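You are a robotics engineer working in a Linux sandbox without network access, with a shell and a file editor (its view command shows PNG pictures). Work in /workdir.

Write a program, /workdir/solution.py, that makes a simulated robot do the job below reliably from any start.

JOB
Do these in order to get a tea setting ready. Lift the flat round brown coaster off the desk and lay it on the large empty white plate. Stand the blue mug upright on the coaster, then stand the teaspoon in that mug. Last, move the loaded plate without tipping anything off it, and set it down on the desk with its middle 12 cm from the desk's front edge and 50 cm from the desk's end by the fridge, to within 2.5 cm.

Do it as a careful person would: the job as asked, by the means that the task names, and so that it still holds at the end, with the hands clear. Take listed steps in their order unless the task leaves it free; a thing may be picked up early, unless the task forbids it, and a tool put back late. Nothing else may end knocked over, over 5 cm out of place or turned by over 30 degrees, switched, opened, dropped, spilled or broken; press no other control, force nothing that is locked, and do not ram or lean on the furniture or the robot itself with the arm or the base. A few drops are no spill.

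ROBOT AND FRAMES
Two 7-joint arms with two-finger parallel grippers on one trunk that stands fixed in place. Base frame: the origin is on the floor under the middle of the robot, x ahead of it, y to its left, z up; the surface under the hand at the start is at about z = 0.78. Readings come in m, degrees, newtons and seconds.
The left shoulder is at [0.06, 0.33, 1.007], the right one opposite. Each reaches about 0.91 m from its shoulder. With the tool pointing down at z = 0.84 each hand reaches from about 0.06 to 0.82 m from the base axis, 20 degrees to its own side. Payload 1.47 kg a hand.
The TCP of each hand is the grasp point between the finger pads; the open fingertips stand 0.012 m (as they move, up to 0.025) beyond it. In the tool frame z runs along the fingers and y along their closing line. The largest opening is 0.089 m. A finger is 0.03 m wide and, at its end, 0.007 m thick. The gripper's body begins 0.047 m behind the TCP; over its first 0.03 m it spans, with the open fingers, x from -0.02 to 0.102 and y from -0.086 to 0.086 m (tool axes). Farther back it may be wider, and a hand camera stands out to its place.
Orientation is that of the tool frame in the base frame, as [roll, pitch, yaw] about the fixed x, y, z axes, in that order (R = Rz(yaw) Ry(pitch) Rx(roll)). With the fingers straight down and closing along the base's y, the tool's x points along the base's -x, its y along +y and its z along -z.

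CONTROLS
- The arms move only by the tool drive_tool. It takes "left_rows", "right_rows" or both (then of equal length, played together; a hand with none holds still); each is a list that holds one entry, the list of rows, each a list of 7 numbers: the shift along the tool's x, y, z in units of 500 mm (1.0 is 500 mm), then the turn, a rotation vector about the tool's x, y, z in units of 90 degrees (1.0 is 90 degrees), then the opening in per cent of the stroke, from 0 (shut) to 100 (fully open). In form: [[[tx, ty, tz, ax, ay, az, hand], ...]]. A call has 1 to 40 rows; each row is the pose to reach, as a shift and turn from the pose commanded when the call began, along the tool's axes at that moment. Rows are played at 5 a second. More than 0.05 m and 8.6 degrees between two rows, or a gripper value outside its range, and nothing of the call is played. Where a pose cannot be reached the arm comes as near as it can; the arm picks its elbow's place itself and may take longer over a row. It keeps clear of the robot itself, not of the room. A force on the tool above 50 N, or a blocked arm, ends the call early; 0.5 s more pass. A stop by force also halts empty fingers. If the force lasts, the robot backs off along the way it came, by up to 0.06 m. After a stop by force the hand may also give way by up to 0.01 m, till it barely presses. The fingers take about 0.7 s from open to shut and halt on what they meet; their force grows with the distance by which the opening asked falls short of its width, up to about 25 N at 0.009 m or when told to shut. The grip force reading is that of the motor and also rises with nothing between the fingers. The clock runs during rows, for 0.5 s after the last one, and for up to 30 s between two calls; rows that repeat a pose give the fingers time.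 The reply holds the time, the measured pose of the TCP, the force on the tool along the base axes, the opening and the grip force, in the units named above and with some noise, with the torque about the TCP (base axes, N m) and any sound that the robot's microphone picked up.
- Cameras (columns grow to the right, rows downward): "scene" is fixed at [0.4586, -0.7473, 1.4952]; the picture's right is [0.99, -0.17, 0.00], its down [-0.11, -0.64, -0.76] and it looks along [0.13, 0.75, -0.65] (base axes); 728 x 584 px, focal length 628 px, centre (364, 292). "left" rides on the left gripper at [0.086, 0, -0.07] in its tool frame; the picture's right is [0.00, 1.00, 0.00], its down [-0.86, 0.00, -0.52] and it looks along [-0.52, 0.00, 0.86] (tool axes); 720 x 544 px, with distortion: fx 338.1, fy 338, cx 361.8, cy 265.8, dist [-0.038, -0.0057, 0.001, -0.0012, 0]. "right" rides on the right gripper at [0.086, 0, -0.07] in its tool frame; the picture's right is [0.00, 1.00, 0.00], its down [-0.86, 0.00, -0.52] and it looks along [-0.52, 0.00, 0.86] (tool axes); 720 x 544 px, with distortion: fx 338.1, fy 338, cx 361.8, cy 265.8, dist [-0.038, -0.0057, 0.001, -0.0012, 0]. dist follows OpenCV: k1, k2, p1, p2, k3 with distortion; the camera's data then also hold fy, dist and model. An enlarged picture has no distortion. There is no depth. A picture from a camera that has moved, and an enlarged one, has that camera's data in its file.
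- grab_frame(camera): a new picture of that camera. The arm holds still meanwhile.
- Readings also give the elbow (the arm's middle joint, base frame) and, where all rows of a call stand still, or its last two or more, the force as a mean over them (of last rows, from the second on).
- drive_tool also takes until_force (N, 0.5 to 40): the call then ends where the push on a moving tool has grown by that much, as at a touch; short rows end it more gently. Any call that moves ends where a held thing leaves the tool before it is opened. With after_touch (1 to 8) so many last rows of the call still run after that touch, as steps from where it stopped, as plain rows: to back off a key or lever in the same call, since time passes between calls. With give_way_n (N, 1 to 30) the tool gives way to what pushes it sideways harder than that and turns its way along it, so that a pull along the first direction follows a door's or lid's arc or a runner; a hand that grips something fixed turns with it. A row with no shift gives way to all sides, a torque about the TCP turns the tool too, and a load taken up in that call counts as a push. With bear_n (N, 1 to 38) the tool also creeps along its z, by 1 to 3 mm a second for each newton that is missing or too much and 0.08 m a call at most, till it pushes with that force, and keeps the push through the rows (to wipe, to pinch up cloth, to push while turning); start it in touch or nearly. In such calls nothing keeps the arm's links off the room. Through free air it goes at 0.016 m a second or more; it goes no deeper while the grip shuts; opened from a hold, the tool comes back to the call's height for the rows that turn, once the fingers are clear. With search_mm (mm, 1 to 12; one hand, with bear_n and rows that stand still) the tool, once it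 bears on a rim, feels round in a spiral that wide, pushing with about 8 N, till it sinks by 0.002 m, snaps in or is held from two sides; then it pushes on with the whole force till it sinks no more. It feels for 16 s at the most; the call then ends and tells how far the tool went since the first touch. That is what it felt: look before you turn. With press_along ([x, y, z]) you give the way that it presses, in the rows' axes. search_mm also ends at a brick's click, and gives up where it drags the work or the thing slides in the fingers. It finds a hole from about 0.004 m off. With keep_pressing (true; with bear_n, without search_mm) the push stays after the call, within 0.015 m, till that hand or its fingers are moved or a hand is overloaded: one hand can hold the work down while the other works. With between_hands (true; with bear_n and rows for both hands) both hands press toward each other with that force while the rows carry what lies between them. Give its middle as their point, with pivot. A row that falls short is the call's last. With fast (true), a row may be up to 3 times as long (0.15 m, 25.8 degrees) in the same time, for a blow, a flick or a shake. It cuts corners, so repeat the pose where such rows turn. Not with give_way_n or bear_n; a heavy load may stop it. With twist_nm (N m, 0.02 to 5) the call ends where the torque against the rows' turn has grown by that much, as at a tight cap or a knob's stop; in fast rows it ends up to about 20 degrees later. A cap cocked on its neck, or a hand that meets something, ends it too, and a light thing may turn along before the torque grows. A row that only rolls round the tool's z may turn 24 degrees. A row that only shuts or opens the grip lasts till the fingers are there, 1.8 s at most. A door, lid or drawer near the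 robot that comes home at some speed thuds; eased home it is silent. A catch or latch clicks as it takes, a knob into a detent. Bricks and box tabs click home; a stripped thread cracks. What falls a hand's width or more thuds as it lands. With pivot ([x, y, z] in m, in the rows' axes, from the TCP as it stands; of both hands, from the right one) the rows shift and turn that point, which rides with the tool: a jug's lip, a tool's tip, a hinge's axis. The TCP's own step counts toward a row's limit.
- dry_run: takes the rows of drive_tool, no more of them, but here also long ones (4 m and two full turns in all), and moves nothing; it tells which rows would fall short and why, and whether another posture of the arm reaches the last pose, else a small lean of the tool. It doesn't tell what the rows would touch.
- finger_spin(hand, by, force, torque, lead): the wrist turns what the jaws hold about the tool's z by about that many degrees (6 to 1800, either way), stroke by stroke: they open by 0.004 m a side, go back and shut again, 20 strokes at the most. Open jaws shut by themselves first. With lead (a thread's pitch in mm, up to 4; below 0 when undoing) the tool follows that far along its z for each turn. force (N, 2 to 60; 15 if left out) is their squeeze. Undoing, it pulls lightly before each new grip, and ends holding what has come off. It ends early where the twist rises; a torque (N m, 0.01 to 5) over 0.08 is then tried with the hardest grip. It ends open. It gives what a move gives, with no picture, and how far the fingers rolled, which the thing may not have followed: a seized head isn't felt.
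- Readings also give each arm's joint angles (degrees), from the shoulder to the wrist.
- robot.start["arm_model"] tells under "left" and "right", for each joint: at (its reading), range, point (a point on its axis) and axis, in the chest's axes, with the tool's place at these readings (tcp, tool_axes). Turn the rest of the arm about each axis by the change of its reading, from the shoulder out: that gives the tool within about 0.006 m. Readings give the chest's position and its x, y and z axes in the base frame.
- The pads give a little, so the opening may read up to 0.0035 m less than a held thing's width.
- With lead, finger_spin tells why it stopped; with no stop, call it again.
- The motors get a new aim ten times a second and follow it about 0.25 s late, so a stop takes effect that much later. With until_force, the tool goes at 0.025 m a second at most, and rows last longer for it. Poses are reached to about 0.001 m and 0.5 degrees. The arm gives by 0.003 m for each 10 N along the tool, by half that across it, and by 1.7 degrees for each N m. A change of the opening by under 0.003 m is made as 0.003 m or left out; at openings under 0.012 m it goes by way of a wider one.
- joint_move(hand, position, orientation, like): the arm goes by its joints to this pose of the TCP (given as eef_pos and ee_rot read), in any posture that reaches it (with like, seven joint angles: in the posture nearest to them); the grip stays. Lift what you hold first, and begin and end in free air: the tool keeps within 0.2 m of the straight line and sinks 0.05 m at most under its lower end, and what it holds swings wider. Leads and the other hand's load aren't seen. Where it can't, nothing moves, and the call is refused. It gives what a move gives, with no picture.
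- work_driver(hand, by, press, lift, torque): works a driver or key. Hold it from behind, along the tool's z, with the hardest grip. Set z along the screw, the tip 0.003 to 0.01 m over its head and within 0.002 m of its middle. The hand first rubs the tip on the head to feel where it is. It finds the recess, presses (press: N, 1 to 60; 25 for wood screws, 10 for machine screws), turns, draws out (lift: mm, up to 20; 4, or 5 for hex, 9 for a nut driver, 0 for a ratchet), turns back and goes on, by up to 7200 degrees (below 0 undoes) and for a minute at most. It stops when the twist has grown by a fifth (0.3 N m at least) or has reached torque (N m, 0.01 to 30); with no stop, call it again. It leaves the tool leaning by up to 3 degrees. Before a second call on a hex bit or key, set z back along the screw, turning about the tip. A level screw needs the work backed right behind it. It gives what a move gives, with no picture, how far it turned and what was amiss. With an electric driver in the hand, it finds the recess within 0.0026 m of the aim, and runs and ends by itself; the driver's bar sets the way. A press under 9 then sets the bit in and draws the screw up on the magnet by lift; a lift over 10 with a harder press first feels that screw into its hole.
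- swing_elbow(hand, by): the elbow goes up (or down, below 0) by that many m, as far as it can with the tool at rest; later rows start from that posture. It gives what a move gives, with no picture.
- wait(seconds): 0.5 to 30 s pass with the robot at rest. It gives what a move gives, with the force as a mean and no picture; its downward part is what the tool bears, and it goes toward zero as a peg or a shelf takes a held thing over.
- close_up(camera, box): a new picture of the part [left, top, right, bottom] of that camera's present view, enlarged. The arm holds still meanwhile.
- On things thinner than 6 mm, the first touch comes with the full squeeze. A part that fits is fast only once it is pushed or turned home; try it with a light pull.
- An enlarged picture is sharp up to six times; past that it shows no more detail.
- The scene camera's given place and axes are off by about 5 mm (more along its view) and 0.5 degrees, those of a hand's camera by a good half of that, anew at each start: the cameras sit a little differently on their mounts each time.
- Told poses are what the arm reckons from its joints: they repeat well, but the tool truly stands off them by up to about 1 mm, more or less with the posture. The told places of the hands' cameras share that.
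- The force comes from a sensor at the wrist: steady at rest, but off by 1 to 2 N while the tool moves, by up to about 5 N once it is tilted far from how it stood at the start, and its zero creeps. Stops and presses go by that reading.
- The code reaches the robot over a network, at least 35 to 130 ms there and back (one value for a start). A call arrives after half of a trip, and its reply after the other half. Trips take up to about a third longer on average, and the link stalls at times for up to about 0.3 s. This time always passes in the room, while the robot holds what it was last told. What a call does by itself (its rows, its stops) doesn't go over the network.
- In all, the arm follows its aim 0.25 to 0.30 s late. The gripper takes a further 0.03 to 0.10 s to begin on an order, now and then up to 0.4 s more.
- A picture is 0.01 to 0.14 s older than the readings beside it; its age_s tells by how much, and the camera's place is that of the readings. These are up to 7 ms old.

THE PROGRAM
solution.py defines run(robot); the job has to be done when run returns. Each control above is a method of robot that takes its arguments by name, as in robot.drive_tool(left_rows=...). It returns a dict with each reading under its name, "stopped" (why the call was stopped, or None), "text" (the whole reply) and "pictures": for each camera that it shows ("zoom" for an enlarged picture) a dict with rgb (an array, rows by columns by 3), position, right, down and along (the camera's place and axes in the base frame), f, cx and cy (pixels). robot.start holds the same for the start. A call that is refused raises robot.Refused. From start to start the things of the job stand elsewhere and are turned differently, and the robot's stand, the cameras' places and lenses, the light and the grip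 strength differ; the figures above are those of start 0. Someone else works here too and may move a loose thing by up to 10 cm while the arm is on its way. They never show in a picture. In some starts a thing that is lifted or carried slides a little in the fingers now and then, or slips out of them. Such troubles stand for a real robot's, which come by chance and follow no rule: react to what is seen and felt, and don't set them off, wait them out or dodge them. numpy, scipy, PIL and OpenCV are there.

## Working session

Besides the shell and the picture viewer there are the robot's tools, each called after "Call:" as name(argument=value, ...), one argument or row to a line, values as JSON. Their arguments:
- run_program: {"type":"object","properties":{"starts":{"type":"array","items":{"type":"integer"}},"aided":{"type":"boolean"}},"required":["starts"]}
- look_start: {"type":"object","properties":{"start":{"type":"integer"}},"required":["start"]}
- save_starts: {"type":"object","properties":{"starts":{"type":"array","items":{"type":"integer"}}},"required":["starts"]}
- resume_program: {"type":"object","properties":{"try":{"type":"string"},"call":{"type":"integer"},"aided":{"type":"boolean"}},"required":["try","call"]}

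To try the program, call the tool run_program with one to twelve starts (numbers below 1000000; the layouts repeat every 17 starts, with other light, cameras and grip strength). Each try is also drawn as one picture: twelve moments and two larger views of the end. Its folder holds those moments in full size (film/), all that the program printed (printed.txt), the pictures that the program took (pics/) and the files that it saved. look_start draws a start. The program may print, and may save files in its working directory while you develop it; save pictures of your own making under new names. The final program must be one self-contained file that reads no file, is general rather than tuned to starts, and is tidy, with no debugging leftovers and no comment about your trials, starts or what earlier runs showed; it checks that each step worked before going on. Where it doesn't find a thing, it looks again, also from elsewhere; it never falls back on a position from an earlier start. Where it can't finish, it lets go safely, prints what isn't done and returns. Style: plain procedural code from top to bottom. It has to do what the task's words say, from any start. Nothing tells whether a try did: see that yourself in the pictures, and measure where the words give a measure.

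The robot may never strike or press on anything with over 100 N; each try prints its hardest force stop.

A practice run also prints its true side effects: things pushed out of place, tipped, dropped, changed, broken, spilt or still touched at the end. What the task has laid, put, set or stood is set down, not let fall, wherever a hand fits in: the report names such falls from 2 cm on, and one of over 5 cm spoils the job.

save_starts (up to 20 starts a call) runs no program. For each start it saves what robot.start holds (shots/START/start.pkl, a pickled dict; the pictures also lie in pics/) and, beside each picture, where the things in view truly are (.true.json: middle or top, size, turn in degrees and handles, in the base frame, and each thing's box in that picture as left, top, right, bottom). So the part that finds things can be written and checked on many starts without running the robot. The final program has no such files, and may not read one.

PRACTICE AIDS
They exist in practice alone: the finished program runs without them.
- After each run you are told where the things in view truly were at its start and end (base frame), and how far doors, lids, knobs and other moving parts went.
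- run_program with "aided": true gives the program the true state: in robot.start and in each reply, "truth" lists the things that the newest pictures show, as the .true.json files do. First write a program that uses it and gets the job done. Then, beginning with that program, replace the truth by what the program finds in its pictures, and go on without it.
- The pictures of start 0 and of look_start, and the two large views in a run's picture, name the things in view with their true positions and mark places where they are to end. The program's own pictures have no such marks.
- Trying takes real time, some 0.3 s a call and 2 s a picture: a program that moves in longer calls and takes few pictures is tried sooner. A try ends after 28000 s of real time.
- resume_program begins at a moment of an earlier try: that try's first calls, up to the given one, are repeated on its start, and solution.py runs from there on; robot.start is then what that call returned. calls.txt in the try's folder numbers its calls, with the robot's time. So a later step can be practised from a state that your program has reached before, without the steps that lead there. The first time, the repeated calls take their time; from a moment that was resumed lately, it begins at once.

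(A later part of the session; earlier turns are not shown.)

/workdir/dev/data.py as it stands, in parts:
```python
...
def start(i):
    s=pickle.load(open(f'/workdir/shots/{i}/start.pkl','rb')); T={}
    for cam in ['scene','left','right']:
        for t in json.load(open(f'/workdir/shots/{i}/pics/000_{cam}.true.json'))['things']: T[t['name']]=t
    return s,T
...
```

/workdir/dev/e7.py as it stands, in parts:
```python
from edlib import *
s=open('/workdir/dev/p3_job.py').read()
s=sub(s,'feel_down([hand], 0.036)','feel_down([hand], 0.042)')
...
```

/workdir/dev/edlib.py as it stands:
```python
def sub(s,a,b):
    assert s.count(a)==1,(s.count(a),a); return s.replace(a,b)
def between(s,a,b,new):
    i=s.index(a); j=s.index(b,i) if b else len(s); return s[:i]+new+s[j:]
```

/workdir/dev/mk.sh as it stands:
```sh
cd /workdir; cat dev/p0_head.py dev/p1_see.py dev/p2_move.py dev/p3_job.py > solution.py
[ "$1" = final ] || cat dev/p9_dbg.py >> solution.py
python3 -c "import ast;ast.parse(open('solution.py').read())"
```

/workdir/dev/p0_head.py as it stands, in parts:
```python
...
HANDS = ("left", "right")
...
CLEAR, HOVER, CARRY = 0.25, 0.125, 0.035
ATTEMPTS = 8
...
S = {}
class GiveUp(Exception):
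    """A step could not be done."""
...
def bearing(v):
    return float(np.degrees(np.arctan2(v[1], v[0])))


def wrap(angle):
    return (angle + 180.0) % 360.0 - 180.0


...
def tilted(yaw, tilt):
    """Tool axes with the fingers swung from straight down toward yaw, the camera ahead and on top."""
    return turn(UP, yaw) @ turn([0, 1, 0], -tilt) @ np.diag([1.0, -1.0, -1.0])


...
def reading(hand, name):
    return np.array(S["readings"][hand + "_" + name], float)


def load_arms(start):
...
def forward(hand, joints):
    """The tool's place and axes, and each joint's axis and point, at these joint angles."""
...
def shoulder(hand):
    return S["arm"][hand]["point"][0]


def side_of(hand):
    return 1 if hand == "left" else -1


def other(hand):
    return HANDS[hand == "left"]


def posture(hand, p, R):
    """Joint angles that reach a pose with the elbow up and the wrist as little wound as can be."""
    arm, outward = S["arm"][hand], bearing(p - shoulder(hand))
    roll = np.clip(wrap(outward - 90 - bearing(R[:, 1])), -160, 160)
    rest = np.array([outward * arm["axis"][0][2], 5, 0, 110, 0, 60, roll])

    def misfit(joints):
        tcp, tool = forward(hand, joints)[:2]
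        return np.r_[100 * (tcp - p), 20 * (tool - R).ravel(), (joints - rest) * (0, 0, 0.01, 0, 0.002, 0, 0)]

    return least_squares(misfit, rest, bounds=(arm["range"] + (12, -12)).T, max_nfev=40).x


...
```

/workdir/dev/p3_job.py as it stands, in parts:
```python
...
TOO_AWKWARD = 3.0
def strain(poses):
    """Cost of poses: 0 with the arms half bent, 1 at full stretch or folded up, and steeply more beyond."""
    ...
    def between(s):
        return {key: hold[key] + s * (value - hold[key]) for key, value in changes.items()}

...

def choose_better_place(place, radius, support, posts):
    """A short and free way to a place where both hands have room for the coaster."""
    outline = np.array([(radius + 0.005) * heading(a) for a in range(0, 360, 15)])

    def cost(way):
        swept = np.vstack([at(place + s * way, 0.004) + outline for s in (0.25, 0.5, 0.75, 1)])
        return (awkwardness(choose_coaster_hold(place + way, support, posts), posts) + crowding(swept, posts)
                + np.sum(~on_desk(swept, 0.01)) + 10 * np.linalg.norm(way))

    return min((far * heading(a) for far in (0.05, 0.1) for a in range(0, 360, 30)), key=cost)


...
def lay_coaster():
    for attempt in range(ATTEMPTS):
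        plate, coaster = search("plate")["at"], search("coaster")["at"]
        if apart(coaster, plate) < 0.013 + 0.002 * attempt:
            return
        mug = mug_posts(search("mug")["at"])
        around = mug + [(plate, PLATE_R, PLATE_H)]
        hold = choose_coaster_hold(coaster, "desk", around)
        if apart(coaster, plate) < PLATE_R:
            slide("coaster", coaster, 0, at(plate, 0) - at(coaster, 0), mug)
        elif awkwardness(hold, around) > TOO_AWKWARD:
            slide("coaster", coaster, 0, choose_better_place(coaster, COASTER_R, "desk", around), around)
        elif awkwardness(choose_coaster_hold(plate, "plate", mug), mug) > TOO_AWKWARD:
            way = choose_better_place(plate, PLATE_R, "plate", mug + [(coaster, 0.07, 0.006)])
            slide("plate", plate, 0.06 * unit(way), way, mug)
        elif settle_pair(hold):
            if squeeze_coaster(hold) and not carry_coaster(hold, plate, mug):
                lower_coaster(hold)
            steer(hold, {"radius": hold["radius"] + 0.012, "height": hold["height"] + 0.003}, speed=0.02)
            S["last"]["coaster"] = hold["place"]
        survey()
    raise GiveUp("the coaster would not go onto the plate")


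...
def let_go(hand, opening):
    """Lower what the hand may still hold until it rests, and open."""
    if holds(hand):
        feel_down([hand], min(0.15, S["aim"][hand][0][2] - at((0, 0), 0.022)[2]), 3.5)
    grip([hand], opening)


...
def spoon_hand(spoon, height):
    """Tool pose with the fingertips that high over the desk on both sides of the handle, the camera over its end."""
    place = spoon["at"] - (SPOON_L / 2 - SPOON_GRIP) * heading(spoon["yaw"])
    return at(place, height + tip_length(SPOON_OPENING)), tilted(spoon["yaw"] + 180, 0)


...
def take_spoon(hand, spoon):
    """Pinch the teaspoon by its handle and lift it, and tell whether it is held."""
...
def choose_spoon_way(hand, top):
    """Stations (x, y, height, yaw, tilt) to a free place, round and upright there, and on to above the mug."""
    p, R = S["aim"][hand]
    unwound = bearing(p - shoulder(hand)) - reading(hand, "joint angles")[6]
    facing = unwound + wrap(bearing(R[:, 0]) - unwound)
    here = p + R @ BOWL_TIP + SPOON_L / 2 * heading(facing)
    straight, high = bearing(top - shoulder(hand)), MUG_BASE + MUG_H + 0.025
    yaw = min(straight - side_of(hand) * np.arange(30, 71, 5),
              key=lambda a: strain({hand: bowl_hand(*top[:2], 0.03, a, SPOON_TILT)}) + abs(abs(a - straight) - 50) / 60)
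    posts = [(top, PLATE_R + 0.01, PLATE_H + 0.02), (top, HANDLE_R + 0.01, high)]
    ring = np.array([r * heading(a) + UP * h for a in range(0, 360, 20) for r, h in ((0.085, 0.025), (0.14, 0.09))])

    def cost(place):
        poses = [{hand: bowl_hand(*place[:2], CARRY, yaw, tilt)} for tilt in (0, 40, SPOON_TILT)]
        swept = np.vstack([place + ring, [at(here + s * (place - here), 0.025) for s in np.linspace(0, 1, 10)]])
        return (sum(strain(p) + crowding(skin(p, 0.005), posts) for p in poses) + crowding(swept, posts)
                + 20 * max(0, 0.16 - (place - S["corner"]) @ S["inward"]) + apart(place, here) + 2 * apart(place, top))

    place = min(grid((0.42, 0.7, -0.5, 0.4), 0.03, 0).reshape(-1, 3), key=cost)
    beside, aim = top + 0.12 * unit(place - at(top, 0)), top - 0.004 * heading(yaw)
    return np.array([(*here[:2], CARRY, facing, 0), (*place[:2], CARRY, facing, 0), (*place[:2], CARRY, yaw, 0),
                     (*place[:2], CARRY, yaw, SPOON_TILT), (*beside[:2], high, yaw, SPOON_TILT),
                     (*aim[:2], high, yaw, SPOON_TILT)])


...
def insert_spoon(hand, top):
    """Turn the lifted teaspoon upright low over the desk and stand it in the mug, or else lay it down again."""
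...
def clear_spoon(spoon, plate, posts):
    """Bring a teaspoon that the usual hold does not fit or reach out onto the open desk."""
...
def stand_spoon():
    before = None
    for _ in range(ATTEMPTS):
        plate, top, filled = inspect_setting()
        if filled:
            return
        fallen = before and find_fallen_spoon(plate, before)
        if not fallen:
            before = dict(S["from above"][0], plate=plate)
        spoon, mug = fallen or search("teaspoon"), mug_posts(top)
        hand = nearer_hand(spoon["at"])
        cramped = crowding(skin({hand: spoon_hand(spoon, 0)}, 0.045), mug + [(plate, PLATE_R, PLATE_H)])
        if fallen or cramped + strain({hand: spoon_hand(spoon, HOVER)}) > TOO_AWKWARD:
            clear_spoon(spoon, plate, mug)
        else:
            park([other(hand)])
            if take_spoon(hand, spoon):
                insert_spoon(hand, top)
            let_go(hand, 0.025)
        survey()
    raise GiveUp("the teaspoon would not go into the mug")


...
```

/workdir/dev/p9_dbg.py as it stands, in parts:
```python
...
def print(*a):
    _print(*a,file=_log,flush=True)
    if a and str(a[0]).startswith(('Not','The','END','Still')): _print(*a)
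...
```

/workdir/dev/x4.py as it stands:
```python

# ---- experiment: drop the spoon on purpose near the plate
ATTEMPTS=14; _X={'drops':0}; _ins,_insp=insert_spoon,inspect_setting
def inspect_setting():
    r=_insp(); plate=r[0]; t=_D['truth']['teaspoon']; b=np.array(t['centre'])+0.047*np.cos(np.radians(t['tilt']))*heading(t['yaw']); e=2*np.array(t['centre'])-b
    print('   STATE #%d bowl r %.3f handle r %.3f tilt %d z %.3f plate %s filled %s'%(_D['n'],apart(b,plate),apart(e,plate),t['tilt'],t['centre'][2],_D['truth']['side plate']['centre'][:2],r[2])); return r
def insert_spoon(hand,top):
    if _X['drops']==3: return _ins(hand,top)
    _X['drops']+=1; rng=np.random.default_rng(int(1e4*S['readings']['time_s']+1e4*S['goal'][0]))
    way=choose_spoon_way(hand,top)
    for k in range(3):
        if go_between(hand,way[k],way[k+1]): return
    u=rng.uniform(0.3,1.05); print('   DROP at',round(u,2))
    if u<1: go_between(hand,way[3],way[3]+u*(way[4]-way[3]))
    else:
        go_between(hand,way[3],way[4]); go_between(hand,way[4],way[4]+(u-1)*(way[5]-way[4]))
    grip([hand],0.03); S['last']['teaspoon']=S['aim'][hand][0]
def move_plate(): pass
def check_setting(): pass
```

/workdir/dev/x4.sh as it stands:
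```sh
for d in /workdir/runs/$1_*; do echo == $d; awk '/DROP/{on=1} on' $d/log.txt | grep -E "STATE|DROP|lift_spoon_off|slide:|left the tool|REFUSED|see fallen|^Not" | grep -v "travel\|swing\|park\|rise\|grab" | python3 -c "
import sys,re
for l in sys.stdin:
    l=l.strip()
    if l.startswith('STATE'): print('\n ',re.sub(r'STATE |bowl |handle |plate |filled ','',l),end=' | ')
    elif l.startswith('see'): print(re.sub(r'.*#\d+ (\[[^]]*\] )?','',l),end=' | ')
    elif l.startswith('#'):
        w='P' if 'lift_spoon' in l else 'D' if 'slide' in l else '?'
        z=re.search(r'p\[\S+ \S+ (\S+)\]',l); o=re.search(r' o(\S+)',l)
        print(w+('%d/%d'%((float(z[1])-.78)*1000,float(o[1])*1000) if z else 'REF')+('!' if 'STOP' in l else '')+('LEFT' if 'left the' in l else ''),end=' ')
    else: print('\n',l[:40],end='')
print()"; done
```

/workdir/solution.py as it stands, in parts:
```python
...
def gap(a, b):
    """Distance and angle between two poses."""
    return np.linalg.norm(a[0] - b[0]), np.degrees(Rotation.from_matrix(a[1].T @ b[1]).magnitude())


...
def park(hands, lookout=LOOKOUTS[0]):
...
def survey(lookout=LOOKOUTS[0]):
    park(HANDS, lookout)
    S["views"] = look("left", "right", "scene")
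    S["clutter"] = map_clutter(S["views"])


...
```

```bash
cd /workdir; cat dev/lg.sh; W=190 sh dev/lg.sh 029_start233 132 150 | grep -v "see mug\|see plate"; echo; W=230 sh dev/lg.sh 029_start250 309 338 | grep -v "see mug\|see plate"
```

```text
# compact log: lg.sh run [from-call] [to-call]
awk -v a=${2:-0} -v b=${3:-99999} '/^#/{n=substr($1,2)+0} n>=a&&n<=b' /workdir/runs/$1/log.txt | grep -v "search:\|handle_bearing\|park:\|swing:" | sed 's/<[a-z_]*:[0-9]*//; s/ q\[[^]]*\]//g; s/stopped in row/row/; s/the force on the tool changed by as much.*/touch/' | cut -c1-${W:-190}
#134 t197 travel:587 r p[0.6178 0.0025 0.9304] F[0.1 -0.1 0.0] o0.0602 
   see teaspoon take_spoon:1112 r #135 [0.609 -0.014] 0.95 err [2 7] yaw 0
#136 t202 take_spoon:1116 r p[0.6177 0.0097 0.8553] F[0.1 -0.3 0.1] o0.0602 
   see teaspoon take_spoon:1112 r #137 [0.610 -0.012] 0.92 err [3 9] yaw 0
#138 t205 take_spoon:1116 r p[0.6190 0.0115 0.8221] F[-1.0 0.2 1.3] o0.0448 STOP row 10 (right hand): touch
#139 t206 grip:535 r p[0.6187 0.0112 0.8217] F[0.1 0.0 0.1] o0.0250 
#140 t209 rise:564 r p[0.6101 0.0066 1.0295] F[0.3 0.2 -0.3] o0.0250 
#147 t219 travel:587 r p[0.7051 -0.0551 1.0297] F[0.8 -0.5 0.1] o0.0890 
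#149 t220 grip:535 r p[0.7051 -0.0551 1.0296] F[0.8 -0.4 0.2] o0.0000 
   choose streak_in_mug 0.07163246909927709
   STATE #150 bowl r 0.152 handle r 0.133 tilt 13 z 0.787 plate [0.736, -0.041] filled False
   see fallen teaspoon find_fallen_spoon:1243 r #148 NONE

#313 t573 travel:587 l p[0.5202 0.0844 0.9299] F[-0.3 0.0 -0.2] o0.0603 
   see teaspoon take_spoon:1112 l #314 [0.543 0.069] 0.63 err [-2 3] yaw 1
#315 t578 take_spoon:1116 l p[0.5208 0.0805 0.8552] F[0.1 0.0 0.1] o0.0603 
   see teaspoon take_spoon:1112 l #316 [0.540 0.070] 0.61 err [-5 4] yaw 1
#317 t581 take_spoon:1116 l p[0.5175 0.0808 0.8171] F[0.0 0.1 0.0] o0.0445 
#318 t583 grip:535 l p[0.5176 0.0810 0.8171] F[0.0 0.2 -0.1] o0.0195 
#319 t584 feel_down:545 l p[0.5182 0.0813 0.8053] F[-0.2 0.1 0.2] o0.0195 STOP row 7 (left hand): touch
#320 t586 grip:535 l p[0.5181 0.0813 0.8052] F[-0.2 0.3 0.0] o0.0083 
      T teaspoon [0.545, 0.067, 0.818] -26.0 tilt 176 [0.807, 0.829]
#321 t588 take_spoon:1122 l p[0.5182 0.0811 0.8351] F[-0.2 0.1 -0.5] o0.0083 
      T teaspoon [0.544, 0.066, 0.813] -26.0 tilt 176 [0.802, 0.825]
#323 t589 go_between:1151 l p[0.5169 0.0807 0.8306] F[-0.2 0.1 -0.2] o0.0083 
      T teaspoon [0.545, 0.069, 0.813] 9.0 tilt 176 [0.802, 0.825]
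#324 t592 go_between:1151 l p[0.5152 0.0648 0.8303] F[0.0 0.0 -0.1] o0.0083 
      TXT left hand out of reach, approached as far as the arm can: row 10 (row 10: joint 7 at its end (1 is at the shoulder); short by 0.002 m and 5.0 degrees)
      LOW ELBOW left [0.0941, 0.0348, 1.0251]
      T teaspoon [0.544, 0.068, 0.81] -26.0 tilt 172 [0.793, 0.827]
#325 t594 insert_spoon:1171 l p[0.5179 0.0820 0.8306] F[0.1 -0.1 -0.3] o0.0083 
      LOW ELBOW left [0.0979, 0.0357, 1.0301]
      T teaspoon [0.544, 0.067, 0.788] -26.0 tilt 176 [0.777, 0.799]
#326 t596 feel_down:545 l p[0.5173 0.0817 0.8046] F[0.1 -0.2 0.8] o0.0083 STOP row 11 (left hand): touch
      LOW ELBOW left [0.0962, 0.035, 1.0222]
#327 t598 grip:535 l p[0.5172 0.0816 0.8048] F[-0.1 -0.2 0.4] o0.0247 
      LOW ELBOW left [0.0962, 0.035, 1.0222]
#328 t601 rise:564 l p[0.5179 0.0819 1.0298] F[-0.2 0.0 -0.1] o0.0247 
#335 t612 travel:587 r p[0.7007 -0.0520 1.0297] F[0.2 1.2 0.3] o0.0889 
#337 t614 grip:535 r p[0.7007 -0.0520 1.0296] F[0.2 1.2 0.3] o0.0000 
   choose streak_in_mug 0.06506539477346046
   STATE #338 bowl r 0.268 handle r 0.175 tilt 176 z 0.788 plate [0.736, -0.041] filled False
   see fallen teaspoon find_fallen_spoon:1243 r #336 NONE
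```

```bash
cd /workdir; grep -E "^#(31[0-3]|32[0-5]) " runs/029_start250/log.txt | sed 's/F\[[^]]*\]//' | cut -c1-170; python3 - <<'E'
import pickle,numpy as np
d=pickle.load(open('/workdir/runs/029_start250/dbg.pkl','rb'))
for h in('left','right'): print(h,d['S']['arm'][h]['range'].tolist(),np.round(d['S']['arm'][h]['axis'][0],2))
E
grep -h "go_between" runs/02[2-4]_*/log.txt | awk '{print $4}' | sort | uniq -c; grep -l "out of reach" runs/02[2-4]_*/log.txt | head
```

```text
#310 t565 swing:571<travel:586 r p[0.4200 -0.3802 1.1198]  o0.0000 q[-19 -49 -2 147 33 52 -27] 
#311 t567 travel:587<park:607 r p[0.4199 -0.3802 1.1199]  o0.0889 q[-19 -49 -2 147 32 52 -27] 
#312 t572 swing:571<travel:586 l p[0.5197 0.0851 1.0296]  o0.0884 q[93 29 -82 95 29 82 163] 
#313 t573 travel:587<take_spoon:1109 l p[0.5202 0.0844 0.9299]  o0.0603 q[91 33 -76 107 35 68 160] 
#320 t586 grip:535<take_spoon:1121 l p[0.5181 0.0813 0.8052]  o0.0083 q[84 42 -62 113 47 55 152] 
#321 t588 take_spoon:1122<stand_spoon:1266 l p[0.5182 0.0811 0.8351]  o0.0083 q[86 40 -66 112 44 58 154] 
#323 t589 go_between:1151<insert_spoon:1158 l p[0.5169 0.0807 0.8306]  o0.0083 q[86 40 -65 113 44 57 153] 
#324 t592 go_between:1151<insert_spoon:1158 l p[0.5152 0.0648 0.8303]  o0.0083 q[94 88 -99 108 86 98 175] 
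#325 t594 insert_spoon:1171<insert_spoon:1437 l p[0.5179 0.0820 0.8306]  o0.0083 q[93 87 -98 109 84 97 137] 
left [[-175.0, 175.0], [-116.0, 118.0], [-175.0, 175.0], [-3.0, 181.0], [-175.0, 175.0], [-95.0, 178.0], [-175.0, 175.0]] [ 0.  0. -1.]
right [[-175.0, 175.0], [-116.0, 118.0], [-175.0, 175.0], [-3.0, 181.0], [-175.0, 175.0], [-95.0, 178.0], [-175.0, 175.0]] [0. 0. 1.]
    199 r
runs/022_start106/log.txt
runs/024_start245/log.txt
```

```bash
cd /workdir; cat > dev/e8.py <<'E'
from edlib import *
s=open('/workdir/dev/p0_head.py').read()
s=sub(s,'''    roll = np.clip(wrap(outward - 90 - bearing(R[:, 1])), -160, 160)
    rest = np.array([outward * arm["axis"][0][2], 5, 0, 110, 0, 60, roll])
''','''    roll = np.clip(wrap(bearing(R[:, 1]) + 90 - outward), -160, 160)
    rest = np.array([-side_of(hand) * outward, 5, 0, 110, 0, 60, side_of(hand) * roll])
''')
open('/workdir/dev/p0_head.py','w').write(s)
s=open('/workdir/dev/p3_job.py').read()
s=sub(s,'unwound = bearing(p - shoulder(hand)) - reading(hand, "joint angles")[6]','unwound = bearing(p - shoulder(hand)) + side_of(hand) * reading(hand, "joint angles")[6]')
s=sub(s,'''    before = None
    for _ in range(ATTEMPTS):
        plate, top, filled''','''    before, misses = None, 0
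    for _ in range(2 * ATTEMPTS):
        plate, top, filled''')
s=between(s,'''        if fallen or cramped + strain(''','''        survey()
    raise GiveUp("the teaspoon would''','''        if fallen or cramped + strain({hand: spoon_hand(spoon, HOVER)}) + 1.5 * misses > TOO_AWKWARD:
            clear_spoon(spoon, plate, mug)
            misses = 0
        else:
            park([other(hand)])
            if take_spoon(hand, spoon):
                insert_spoon(hand, top)
            else:
                misses += 1
            let_go(hand, 0.025)
''')
open('/workdir/dev/p3_job.py','w').write(s)
E
cat > dev/t34.py <<'E'
import sys,pickle,numpy as np
sys.path.insert(0,'/workdir')
from solution import *
st=pickle.load(open('/workdir/shots/0/start.pkl','rb')); S['desk']=0.78; load_arms(st)
for h in HANDS:
    p=np.array([0.52,0.08*side_of(h),1.03]); o=bearing(p-shoulder(h))
    for off in(-175,-120,-90,-45,45,90,120,175):
        R=tilted(o+off,0); q=posture(h,p,R); t,T=forward(h,q)[:2]
        print(h[0],off,np.round(q).astype(int).tolist(),np.round(gap((p,R),(t,T)),3).tolist())
E
sh dev/mk.sh final; python3 dev/t34.py | head -8; echo; cd dev; python3 e8.py; cd ..; sh dev/mk.sh final; python3 dev/t34.py
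```

```text
l -175 [93, 32, -83, 94, 32, 83, 163] [0.0, 0.064]
l -120 [62, 102, -149, 100, 90, 150, 163] [0.084, 15.494]
l -90 [28, 9, 0, 96, 0, 75, -90] [0.0, 0.0]
l -45 [28, 9, 0, 96, 0, 75, -45] [0.0, 0.0]
l 45 [29, 9, 0, 96, 0, 75, 45] [0.0, 0.0]
l 90 [41, 38, -27, 57, -163, -83, -100] [0.02, 4.908]
l 120 [-5, 102, 149, 100, -90, 150, -163] [0.084, 15.494]
l 175 [-36, 32, 83, 94, -32, 83, -163] [0.0, 0.064]

l -175 [-27, 18, 65, 95, -17, 78, -163] [0.0, 0.097]
l -120 [28, 9, 0, 96, 0, 75, -120] [0.0, 0.0]
l -90 [28, 9, 0, 96, 0, 75, -90] [0.0, 0.0]
l -45 [28, 9, 0, 96, 0, 75, -45] [0.0, 0.0]
l 45 [29, 9, 0, 96, 0, 75, 45] [0.0, 0.0]
l 90 [29, 9, 0, 96, 0, 75, 90] [0.0, 0.0]
l 120 [29, 9, 0, 96, 0, 75, 120] [0.0, 0.0]
l 175 [84, 18, -65, 95, 17, 78, 163] [0.0, 0.097]
r -175 [84, 18, -65, 95, 17, 78, 163] [0.0, 0.097]
r -120 [29, 9, 0, 96, 0, 75, 120] [0.0, 0.0]
r -90 [29, 9, 0, 96, 0, 75, 90] [0.0, 0.0]
r -45 [29, 9, 0, 96, 0, 75, 45] [0.0, 0.0]
r 45 [29, 9, 0, 96, 0, 75, -45] [0.0, 0.0]
r 90 [29, 9, 0, 96, 0, 75, -90] [0.0, 0.0]
r 120 [29, 9, 0, 96, 0, 75, -120] [0.0, 0.0]
r 175 [-27, 18, 65, 95, -17, 78, -163] [0.0, 0.097]
```

```bash
cd /workdir; sed -i 's/choose_better_place/choose_way_to_room/g' dev/p3_job.py; sh dev/mk.sh; cat dev/x4.py >> solution.py; awk 'length>120{print FILENAME": "FNR}' dev/p[0-3]*.py
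```

```text
(no output)
```

Call:
run_program(
  starts=[233,250,267,271],
  aided=true,
)

```text
start 233: the program ran to its end; ended at 526 s after 295 calls; force stops 0; side effects: none; picture: runs/030_start233/film.png
truly, at the start (base frame, m): coaster middle [0.431, 0.072, 0.783], turned -150.0 degrees; side plate middle [0.736, -0.041, 0.79], turned 82.0 degrees; mug middle [0.665, 0.273, 0.827], turned -1.0 degrees; teaspoon middle [0.414, -0.153, 0.787], turned -134.0 degrees; desk top fridge end top [0.69, 0.26, 0.78], turned -90.0 degrees
truly, at the end (base frame, m): coaster middle [0.737, -0.042, 0.789], turned -150.0 degrees; side plate middle [0.736, -0.041, 0.79], turned 82.0 degrees; mug middle [0.757, -0.05, 0.84], turned -24.0 degrees; teaspoon middle [0.748, -0.061, 0.862], turned 69.0 degrees; desk top fridge end top [0.69, 0.26, 0.78], turned -90.0 degrees; lid middle [0.73, -0.5, 0.978], turned -82.0 degrees; green rag middle [0.453, 0.559, 0.787], its own corners [[0.346, 0.631, 0.783], [0.349, 0.616, 0.79], [0.526, 0.65, 0.79], [0.525, 0.653, 0.783]], 53% lying open; plum drink bottle middle [0.73, -0.5, 0.881], turned -82.0 degrees
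truly, parts that move: top desk drawer slides from 0 (shut) to 340 (open) mm: 0 at the start, 0 to 0 on the way, 0 at the end; chair seat turns from 0 (shut) to 360 (open) degrees: 0 at the start, 0 to 0 on the way, 0 at the end; middle desk drawer slides from 0 (shut) to 340 (open) mm: 0 at the start, 0 to 0 on the way, 0 at the end
The tea setting is ready.
END calls 295 t 525.7

start 250: the program ran to its end; ended at 482 s after 281 calls; force stops 0; side effects: none; picture: runs/030_start250/film.png
truly, at the start (base frame, m): coaster middle [0.431, 0.072, 0.783], turned -150.0 degrees; side plate middle [0.736, -0.041, 0.79], turned 82.0 degrees; mug middle [0.665, 0.273, 0.827], turned -1.0 degrees; teaspoon middle [0.414, -0.153, 0.787], turned -134.0 degrees; desk top fridge end top [0.69, 0.26, 0.78], turned -90.0 degrees
truly, at the end (base frame, m): coaster middle [0.739, -0.037, 0.789], turned -152.0 degrees; side plate middle [0.736, -0.041, 0.79], turned 82.0 degrees; mug middle [0.762, -0.045, 0.839], turned -31.0 degrees; teaspoon middle [0.753, -0.06, 0.865], turned 105.0 degrees; desk top fridge end top [0.69, 0.26, 0.78], turned -90.0 degrees; green rag middle [0.453, 0.559, 0.787], its own corners [[0.347, 0.631, 0.783], [0.349, 0.616, 0.79], [0.526, 0.65, 0.79], [0.525, 0.653, 0.783]], 53% lying open; plum drink bottle middle [0.73, -0.5, 0.881], turned -82.0 degrees
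truly, parts that move: chair seat turns from 0 (shut) to 360 (open) degrees: 0 at the start, 0 to 0 on the way, 0 at the end
The tea setting is ready.
END calls 281 t 482.2

start 267: the program ran to its end; ended at 474 s after 250 calls; force stops 0; side effects: teaspoon was dropped, not set down; picture: runs/030_start267/film.png
truly, at the start (base frame, m): coaster middle [0.431, 0.072, 0.783], turned -150.0 degrees; side plate middle [0.736, -0.041, 0.79], turned 82.0 degrees; mug middle [0.665, 0.273, 0.827], turned -1.0 degrees; teaspoon middle [0.414, -0.153, 0.787], turned -134.0 degrees; desk top fridge end top [0.69, 0.26, 0.78], turned -90.0 degrees
truly, at the end (base frame, m): coaster middle [0.737, -0.04, 0.789], turned -149.0 degrees; side plate middle [0.736, -0.041, 0.79], turned 82.0 degrees; mug middle [0.753, -0.047, 0.84], turned -26.0 degrees; teaspoon middle [0.742, -0.022, 0.861], turned -108.0 degrees; desk top fridge end top [0.69, 0.26, 0.78], turned -90.0 degrees; lid middle [0.73, -0.5, 0.978], turned -82.0 degrees; green rag middle [0.453, 0.559, 0.787], its own corners [[0.347, 0.631, 0.783], [0.349, 0.616, 0.79], [0.526, 0.65, 0.79], [0.525, 0.653, 0.783]], 53% lying open; plum drink bottle middle [0.73, -0.5, 0.881], turned -82.0 degrees
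truly, parts that move: chair seat turns from 0 (shut) to 360 (open) degrees: 0 at the start, 0 to 0 on the way, 0 at the end
The tea setting is ready.
END calls 250 t 474.3

start 271: the program ran to its end; ended at 413 s after 246 calls; force stops 0; side effects: none; picture: runs/030_start271/film.png
truly, at the start (base frame, m): coaster middle [0.427, 0.333, 0.783], turned -41.0 degrees; side plate middle [0.544, -0.013, 0.79], turned 99.0 degrees; mug middle [0.758, 0.024, 0.827], turned 15.0 degrees; teaspoon middle [0.591, -0.285, 0.787], turned 113.0 degrees; desk top fridge end top [0.69, 0.21, 0.78], turned -90.0 degrees; green rag middle [0.453, 0.509, 0.787], its own corners [[0.347, 0.581, 0.783], [0.349, 0.566, 0.79], [0.526, 0.6, 0.79], [0.525, 0.603, 0.783]], 53% lying open; wide desk drawer middle [0.552, 0.224, 0.67], slid to 0.0 (shut 0.0, open 0.34)
truly, at the end (base frame, m): coaster middle [0.545, -0.014, 0.789], turned -42.0 degrees; side plate middle [0.544, -0.013, 0.79], turned 99.0 degrees; mug middle [0.564, -0.008, 0.84], turned 25.0 degrees; teaspoon middle [0.536, -0.097, 0.837], turned -102.0 degrees; desk top fridge end top [0.69, 0.21, 0.78], turned -90.0 degrees; green rag middle [0.453, 0.509, 0.787], its own corners [[0.347, 0.581, 0.783], [0.349, 0.566, 0.79], [0.526, 0.6, 0.79], [0.525, 0.603, 0.783]], 53% lying open; plum drink bottle middle [0.73, -0.55, 0.881], turned -82.0 degrees
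truly, parts that move: wide desk drawer slides from 0 (shut) to 340 (open) mm: 0 at the start, 0 to 0 on the way, 0 at the end; chair seat turns from 0 (shut) to 360 (open) degrees: 0 at the start, 0 to 0 on the way, 0 at the end
Not done: teaspoon in the mug, plate at its place, setting whole at the end (the teaspoon is not to be seen).
END calls 246 t 413.1
```

```bash
cd /workdir; sh dev/x4.sh 030 | cut -c1-200
```

```text
== /workdir/runs/030_start233

 DROP at 0.31
  #146 r 0.138 r 0.101 tilt 3 z 0.787 [0.736, -0.041] False | 0.62 err [7 2] yaw 6 | D152/0 D61/0 D29/0! D29/0 D29/0 
  #164 r 0.288 r 0.262 tilt 13 z 0.787 [0.736, -0.041] False | NONE | 
 DROP at 0.93?131/0!LEFT 
  #193 r 0.201 r 0.253 tilt 5 z 0.787 [0.736, -0.041] False | 0.84 err [14 8] yaw 1 | 
 DROP at 0.46
  #220 r 0.127 r 0.061 tilt 16 z 0.801 [0.736, -0.041] False | 0.87 err [6 5] yaw 2 | P64/30 P43/30! P43/6 P65/6 P64/6 
  #240 r 0.278 r 0.259 tilt 0 z 0.787 [0.736, -0.041] False | 0.70 err [29 11] yaw 0 | 
  #259 r 0.219 r 0.215 tilt 13 z 0.787 [0.736, -0.041] False | 0.81 err [16 6] yaw 0 | 
  #293 r 0.034 r 0.017 tilt 103 z 0.862 [0.736, -0.041] True | 
== /workdir/runs/030_start250

 DROP at 0.6
  #152 r 0.119 r 0.127 tilt 18 z 0.787 [0.736, -0.041] False | 0.89 err [2 3] yaw -2 | D152/0 D62/0 D32/0! D32/0 D32/0 
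  #172 r 0.254 r 0.294 tilt 0 z 0.787 [0.736, -0.041] False | 0.83 err [0 0] yaw -3 | 
 DROP at 0.45
  #201 r 0.141 r 0.079 tilt 15 z 0.799 [0.736, -0.041] False | 0.82 err [2 4] yaw -4 | P64/29 P44/29! P44/7 P66/7 P66/7 
  #221 r 0.309 r 0.217 tilt 0 z 0.787 [0.736, -0.041] False | NONE | ?55/0!LEFT 
  #245 r 0.304 r 0.212 tilt 0 z 0.787 [0.736, -0.041] False | NONE | 
  #279 r 0.013 r 0.041 tilt 72 z 0.865 [0.736, -0.041] True | 
== /workdir/runs/030_start267

 DROP at 0.95
  #102 r 0.113 r 0.134 tilt 13 z 0.787 [0.736, -0.041] False | 0.91 err [-1 -5] yaw -1 | D152/0 D62/0 D32/0! D32/0 D32/0 
  #122 r 0.259 r 0.302 tilt 13 z 0.787 [0.736, -0.041] False | 0.65 err [4 -17] yaw 4 | 
 DROP at 0.87
  #151 r 0.128 r 0.094 tilt 17 z 0.798 [0.736, -0.041] False | 0.84 err [3 -3] yaw -1 | D152/0 D62/0 D31/0! D31/0 D31/0 
  #169 r 0.295 r 0.250 tilt 0 z 0.787 [0.736, -0.041] False | NONE | 
 DROP at 0.81
  #198 r 0.128 r 0.183 tilt 18 z 0.787 [0.736, -0.041] False | 0.88 err [2 4] yaw 0 | D152/0 D62/0 D30/0! D29/0 D29/0 
  #216 r 0.249 r 0.300 tilt 5 z 0.787 [0.736, -0.041] False | NONE | 
  #248 r 0.001 r 0.041 tilt 64 z 0.861 [0.736, -0.041] True | 
== /workdir/runs/030_start271

 DROP at 0.41
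  #114 r 0.121 r 0.052 tilt 15 z 0.800 [0.544, -0.013] False | 0.68 err [6 -1] yaw -5 | P64/29 P45/29! P45/6 P67/6 P67/6 
  #134 r 0.308 r 0.220 tilt 18 z 0.787 [0.544, -0.013] False | NONE | 
 DROP at 0.8
  #161 r 0.124 r 0.053 tilt 15 z 0.800 [0.544, -0.013] False | 0.69 err [6 1] yaw -3 | P64/29 P45/29! P45/6 P67/0!LEFT 
  #179 r 0.133 r 0.076 tilt 13 z 0.799 [0.544, -0.013] False | 0.70 err [1 1] yaw -2 | D152/0 D62/0 D33/0! D32/0 D32/0 D32/0 
  #198 r 0.308 r 0.217 tilt 13 z 0.787 [0.544, -0.013] False | NONE | 
 DROP at 0.79
  #225 r 0.109 r 0.058 tilt 57 z 0.837 [0.544, -0.013] False | NONE | 
 Not done: teaspoon in the mug, plate at 
```

```bash
cd /workdir; grep -E "DROP|T teaspoon|insert_spoon|let_go|TXT|thud" runs/030_start267/log.txt | sed 's/ q\[[^]]*\]//g; s/stopped in row/row/; s/the force on the tool changed by as much.*/touch/' | awk '/DROP/{print prev2; print prev; n=4} n>0{print; n--} {prev2=prev; prev=$0}' | cut -c1-170; echo ...; grep -E "T teaspoon|insert_spoon|let_go|TXT" runs/030_start267/log.txt | sed 's/ q\[[^]]*\]//g; s/the force on the tool changed by as much.*/touch/' | tail -12 | cut -c1-170; ls runs/030_start267; grep -i "drop\|fall\|fell" runs/030_start267/*.txt | grep -v "log.txt" | head
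```

```text
      T teaspoon [0.514, -0.092, 0.877] -115.0 tilt 76 [0.806, 0.947]
#88 t136 go_between:1151<insert_spoon:1444 r p[0.5120 -0.1011 0.9109] F[-0.3 0.4 -0.5] o0.0089 
   DROP at 0.95
      T teaspoon [0.622, -0.058, 0.969] -115.0 tilt 76 [0.899, 1.039]
#89 t139 go_between:1151<insert_spoon:1446 r p[0.6198 -0.0678 1.0032] F[-0.3 0.5 -0.9] o0.0089 
      T teaspoon [0.643, 0.028, 0.787] -113.0 tilt 13 [0.777, 0.798]
      T teaspoon [0.574, 0.11, 0.881] 92.0 tilt 77 [0.81, 0.951]
#137 t246 go_between:1151<insert_spoon:1444 l p[0.5716 0.1208 0.9107] F[0.3 -0.9 -0.5] o0.0084 
   DROP at 0.87
      T teaspoon [0.647, 0.035, 0.966] 92.0 tilt 76 [0.895, 1.036]
#138 t249 go_between:1151<insert_spoon:1446 l p[0.6445 0.0462 0.9959] F[0.6 -0.2 -0.7] o0.0084 
      T teaspoon [0.632, -0.044, 0.798] 115.0 tilt 17 [0.773, 0.822]
      T teaspoon [0.513, -0.04, 0.881] 105.0 tilt 76 [0.812, 0.951]
#184 t343 go_between:1151<insert_spoon:1444 l p[0.5120 -0.0290 0.9112] F[0.7 -0.2 -0.6] o0.0084 
   DROP at 0.81
      T teaspoon [0.6, -0.048, 0.959] 105.0 tilt 75 [0.889, 1.029]
#185 t345 go_between:1151<insert_spoon:1446 l p[0.5988 -0.0367 0.9887] F[0.4 -0.4 -0.9] o0.0084 
      T teaspoon [0.617, -0.138, 0.787] 90.0 tilt 18 [0.776, 0.799]
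...
#230 t441 go_between:1151<insert_spoon:1158 r p[0.5429 -0.1612 0.9109] F[-0.2 0.0 -0.8] o0.0084 
      T teaspoon [0.642, -0.087, 0.978] -111.0 tilt 75 [0.909, 1.047]
#231 t443 go_between:1151<insert_spoon:1158 r p[0.6392 -0.0972 1.0077] F[-0.7 0.2 -0.7] o0.0084 
      T teaspoon [0.741, -0.024, 0.978] -110.0 tilt 75 [0.908, 1.047]
#232 t445 go_between:1151<insert_spoon:1158 r p[0.7385 -0.0350 1.0067] F[-0.7 0.1 -0.6] o0.0084 
   see mug drift:666<insert_spoon:1161 l #233 [0.742 -0.037] 0.71 err [6 2]
      T teaspoon [0.738, -0.034, 0.866] -110.0 tilt 73 [0.797, 0.935]
#234 t452 insert_spoon:1164<insert_spoon:1440 r p[0.7359 -0.0435 0.8946] F[-0.5 0.4 -0.6] o0.0084 STOP stopped in row 29 (right hand): touch
      T teaspoon [0.742, -0.022, 0.861] -108.0 tilt 64 [0.794, 0.927]
#235 t453 insert_spoon:1166<insert_spoon:1440 r p[0.7361 -0.0432 0.8970] F[-0.2 0.1 -0.3] o0.0256 
#236 t456 insert_spoon:1167<insert_spoon:1440 r p[0.7159 -0.1082 0.9348] F[-0.6 0.3 -0.3] o0.0256 
#237 t457 grip:535<let_go:1041 r p[0.7160 -0.1082 0.9349] F[-0.6 0.3 -0.3] o0.0256 
calls.txt
dbg.pkl
film
film.png
log.txt
pics
printed.txt
solution.py
```

```bash
cd /workdir; mkdir -p dev/old/v30; cp dev/p[0-3]*.py dev/old/v30/; sh dev/mk.sh; grep -c experiment solution.py
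```

```text
0
```

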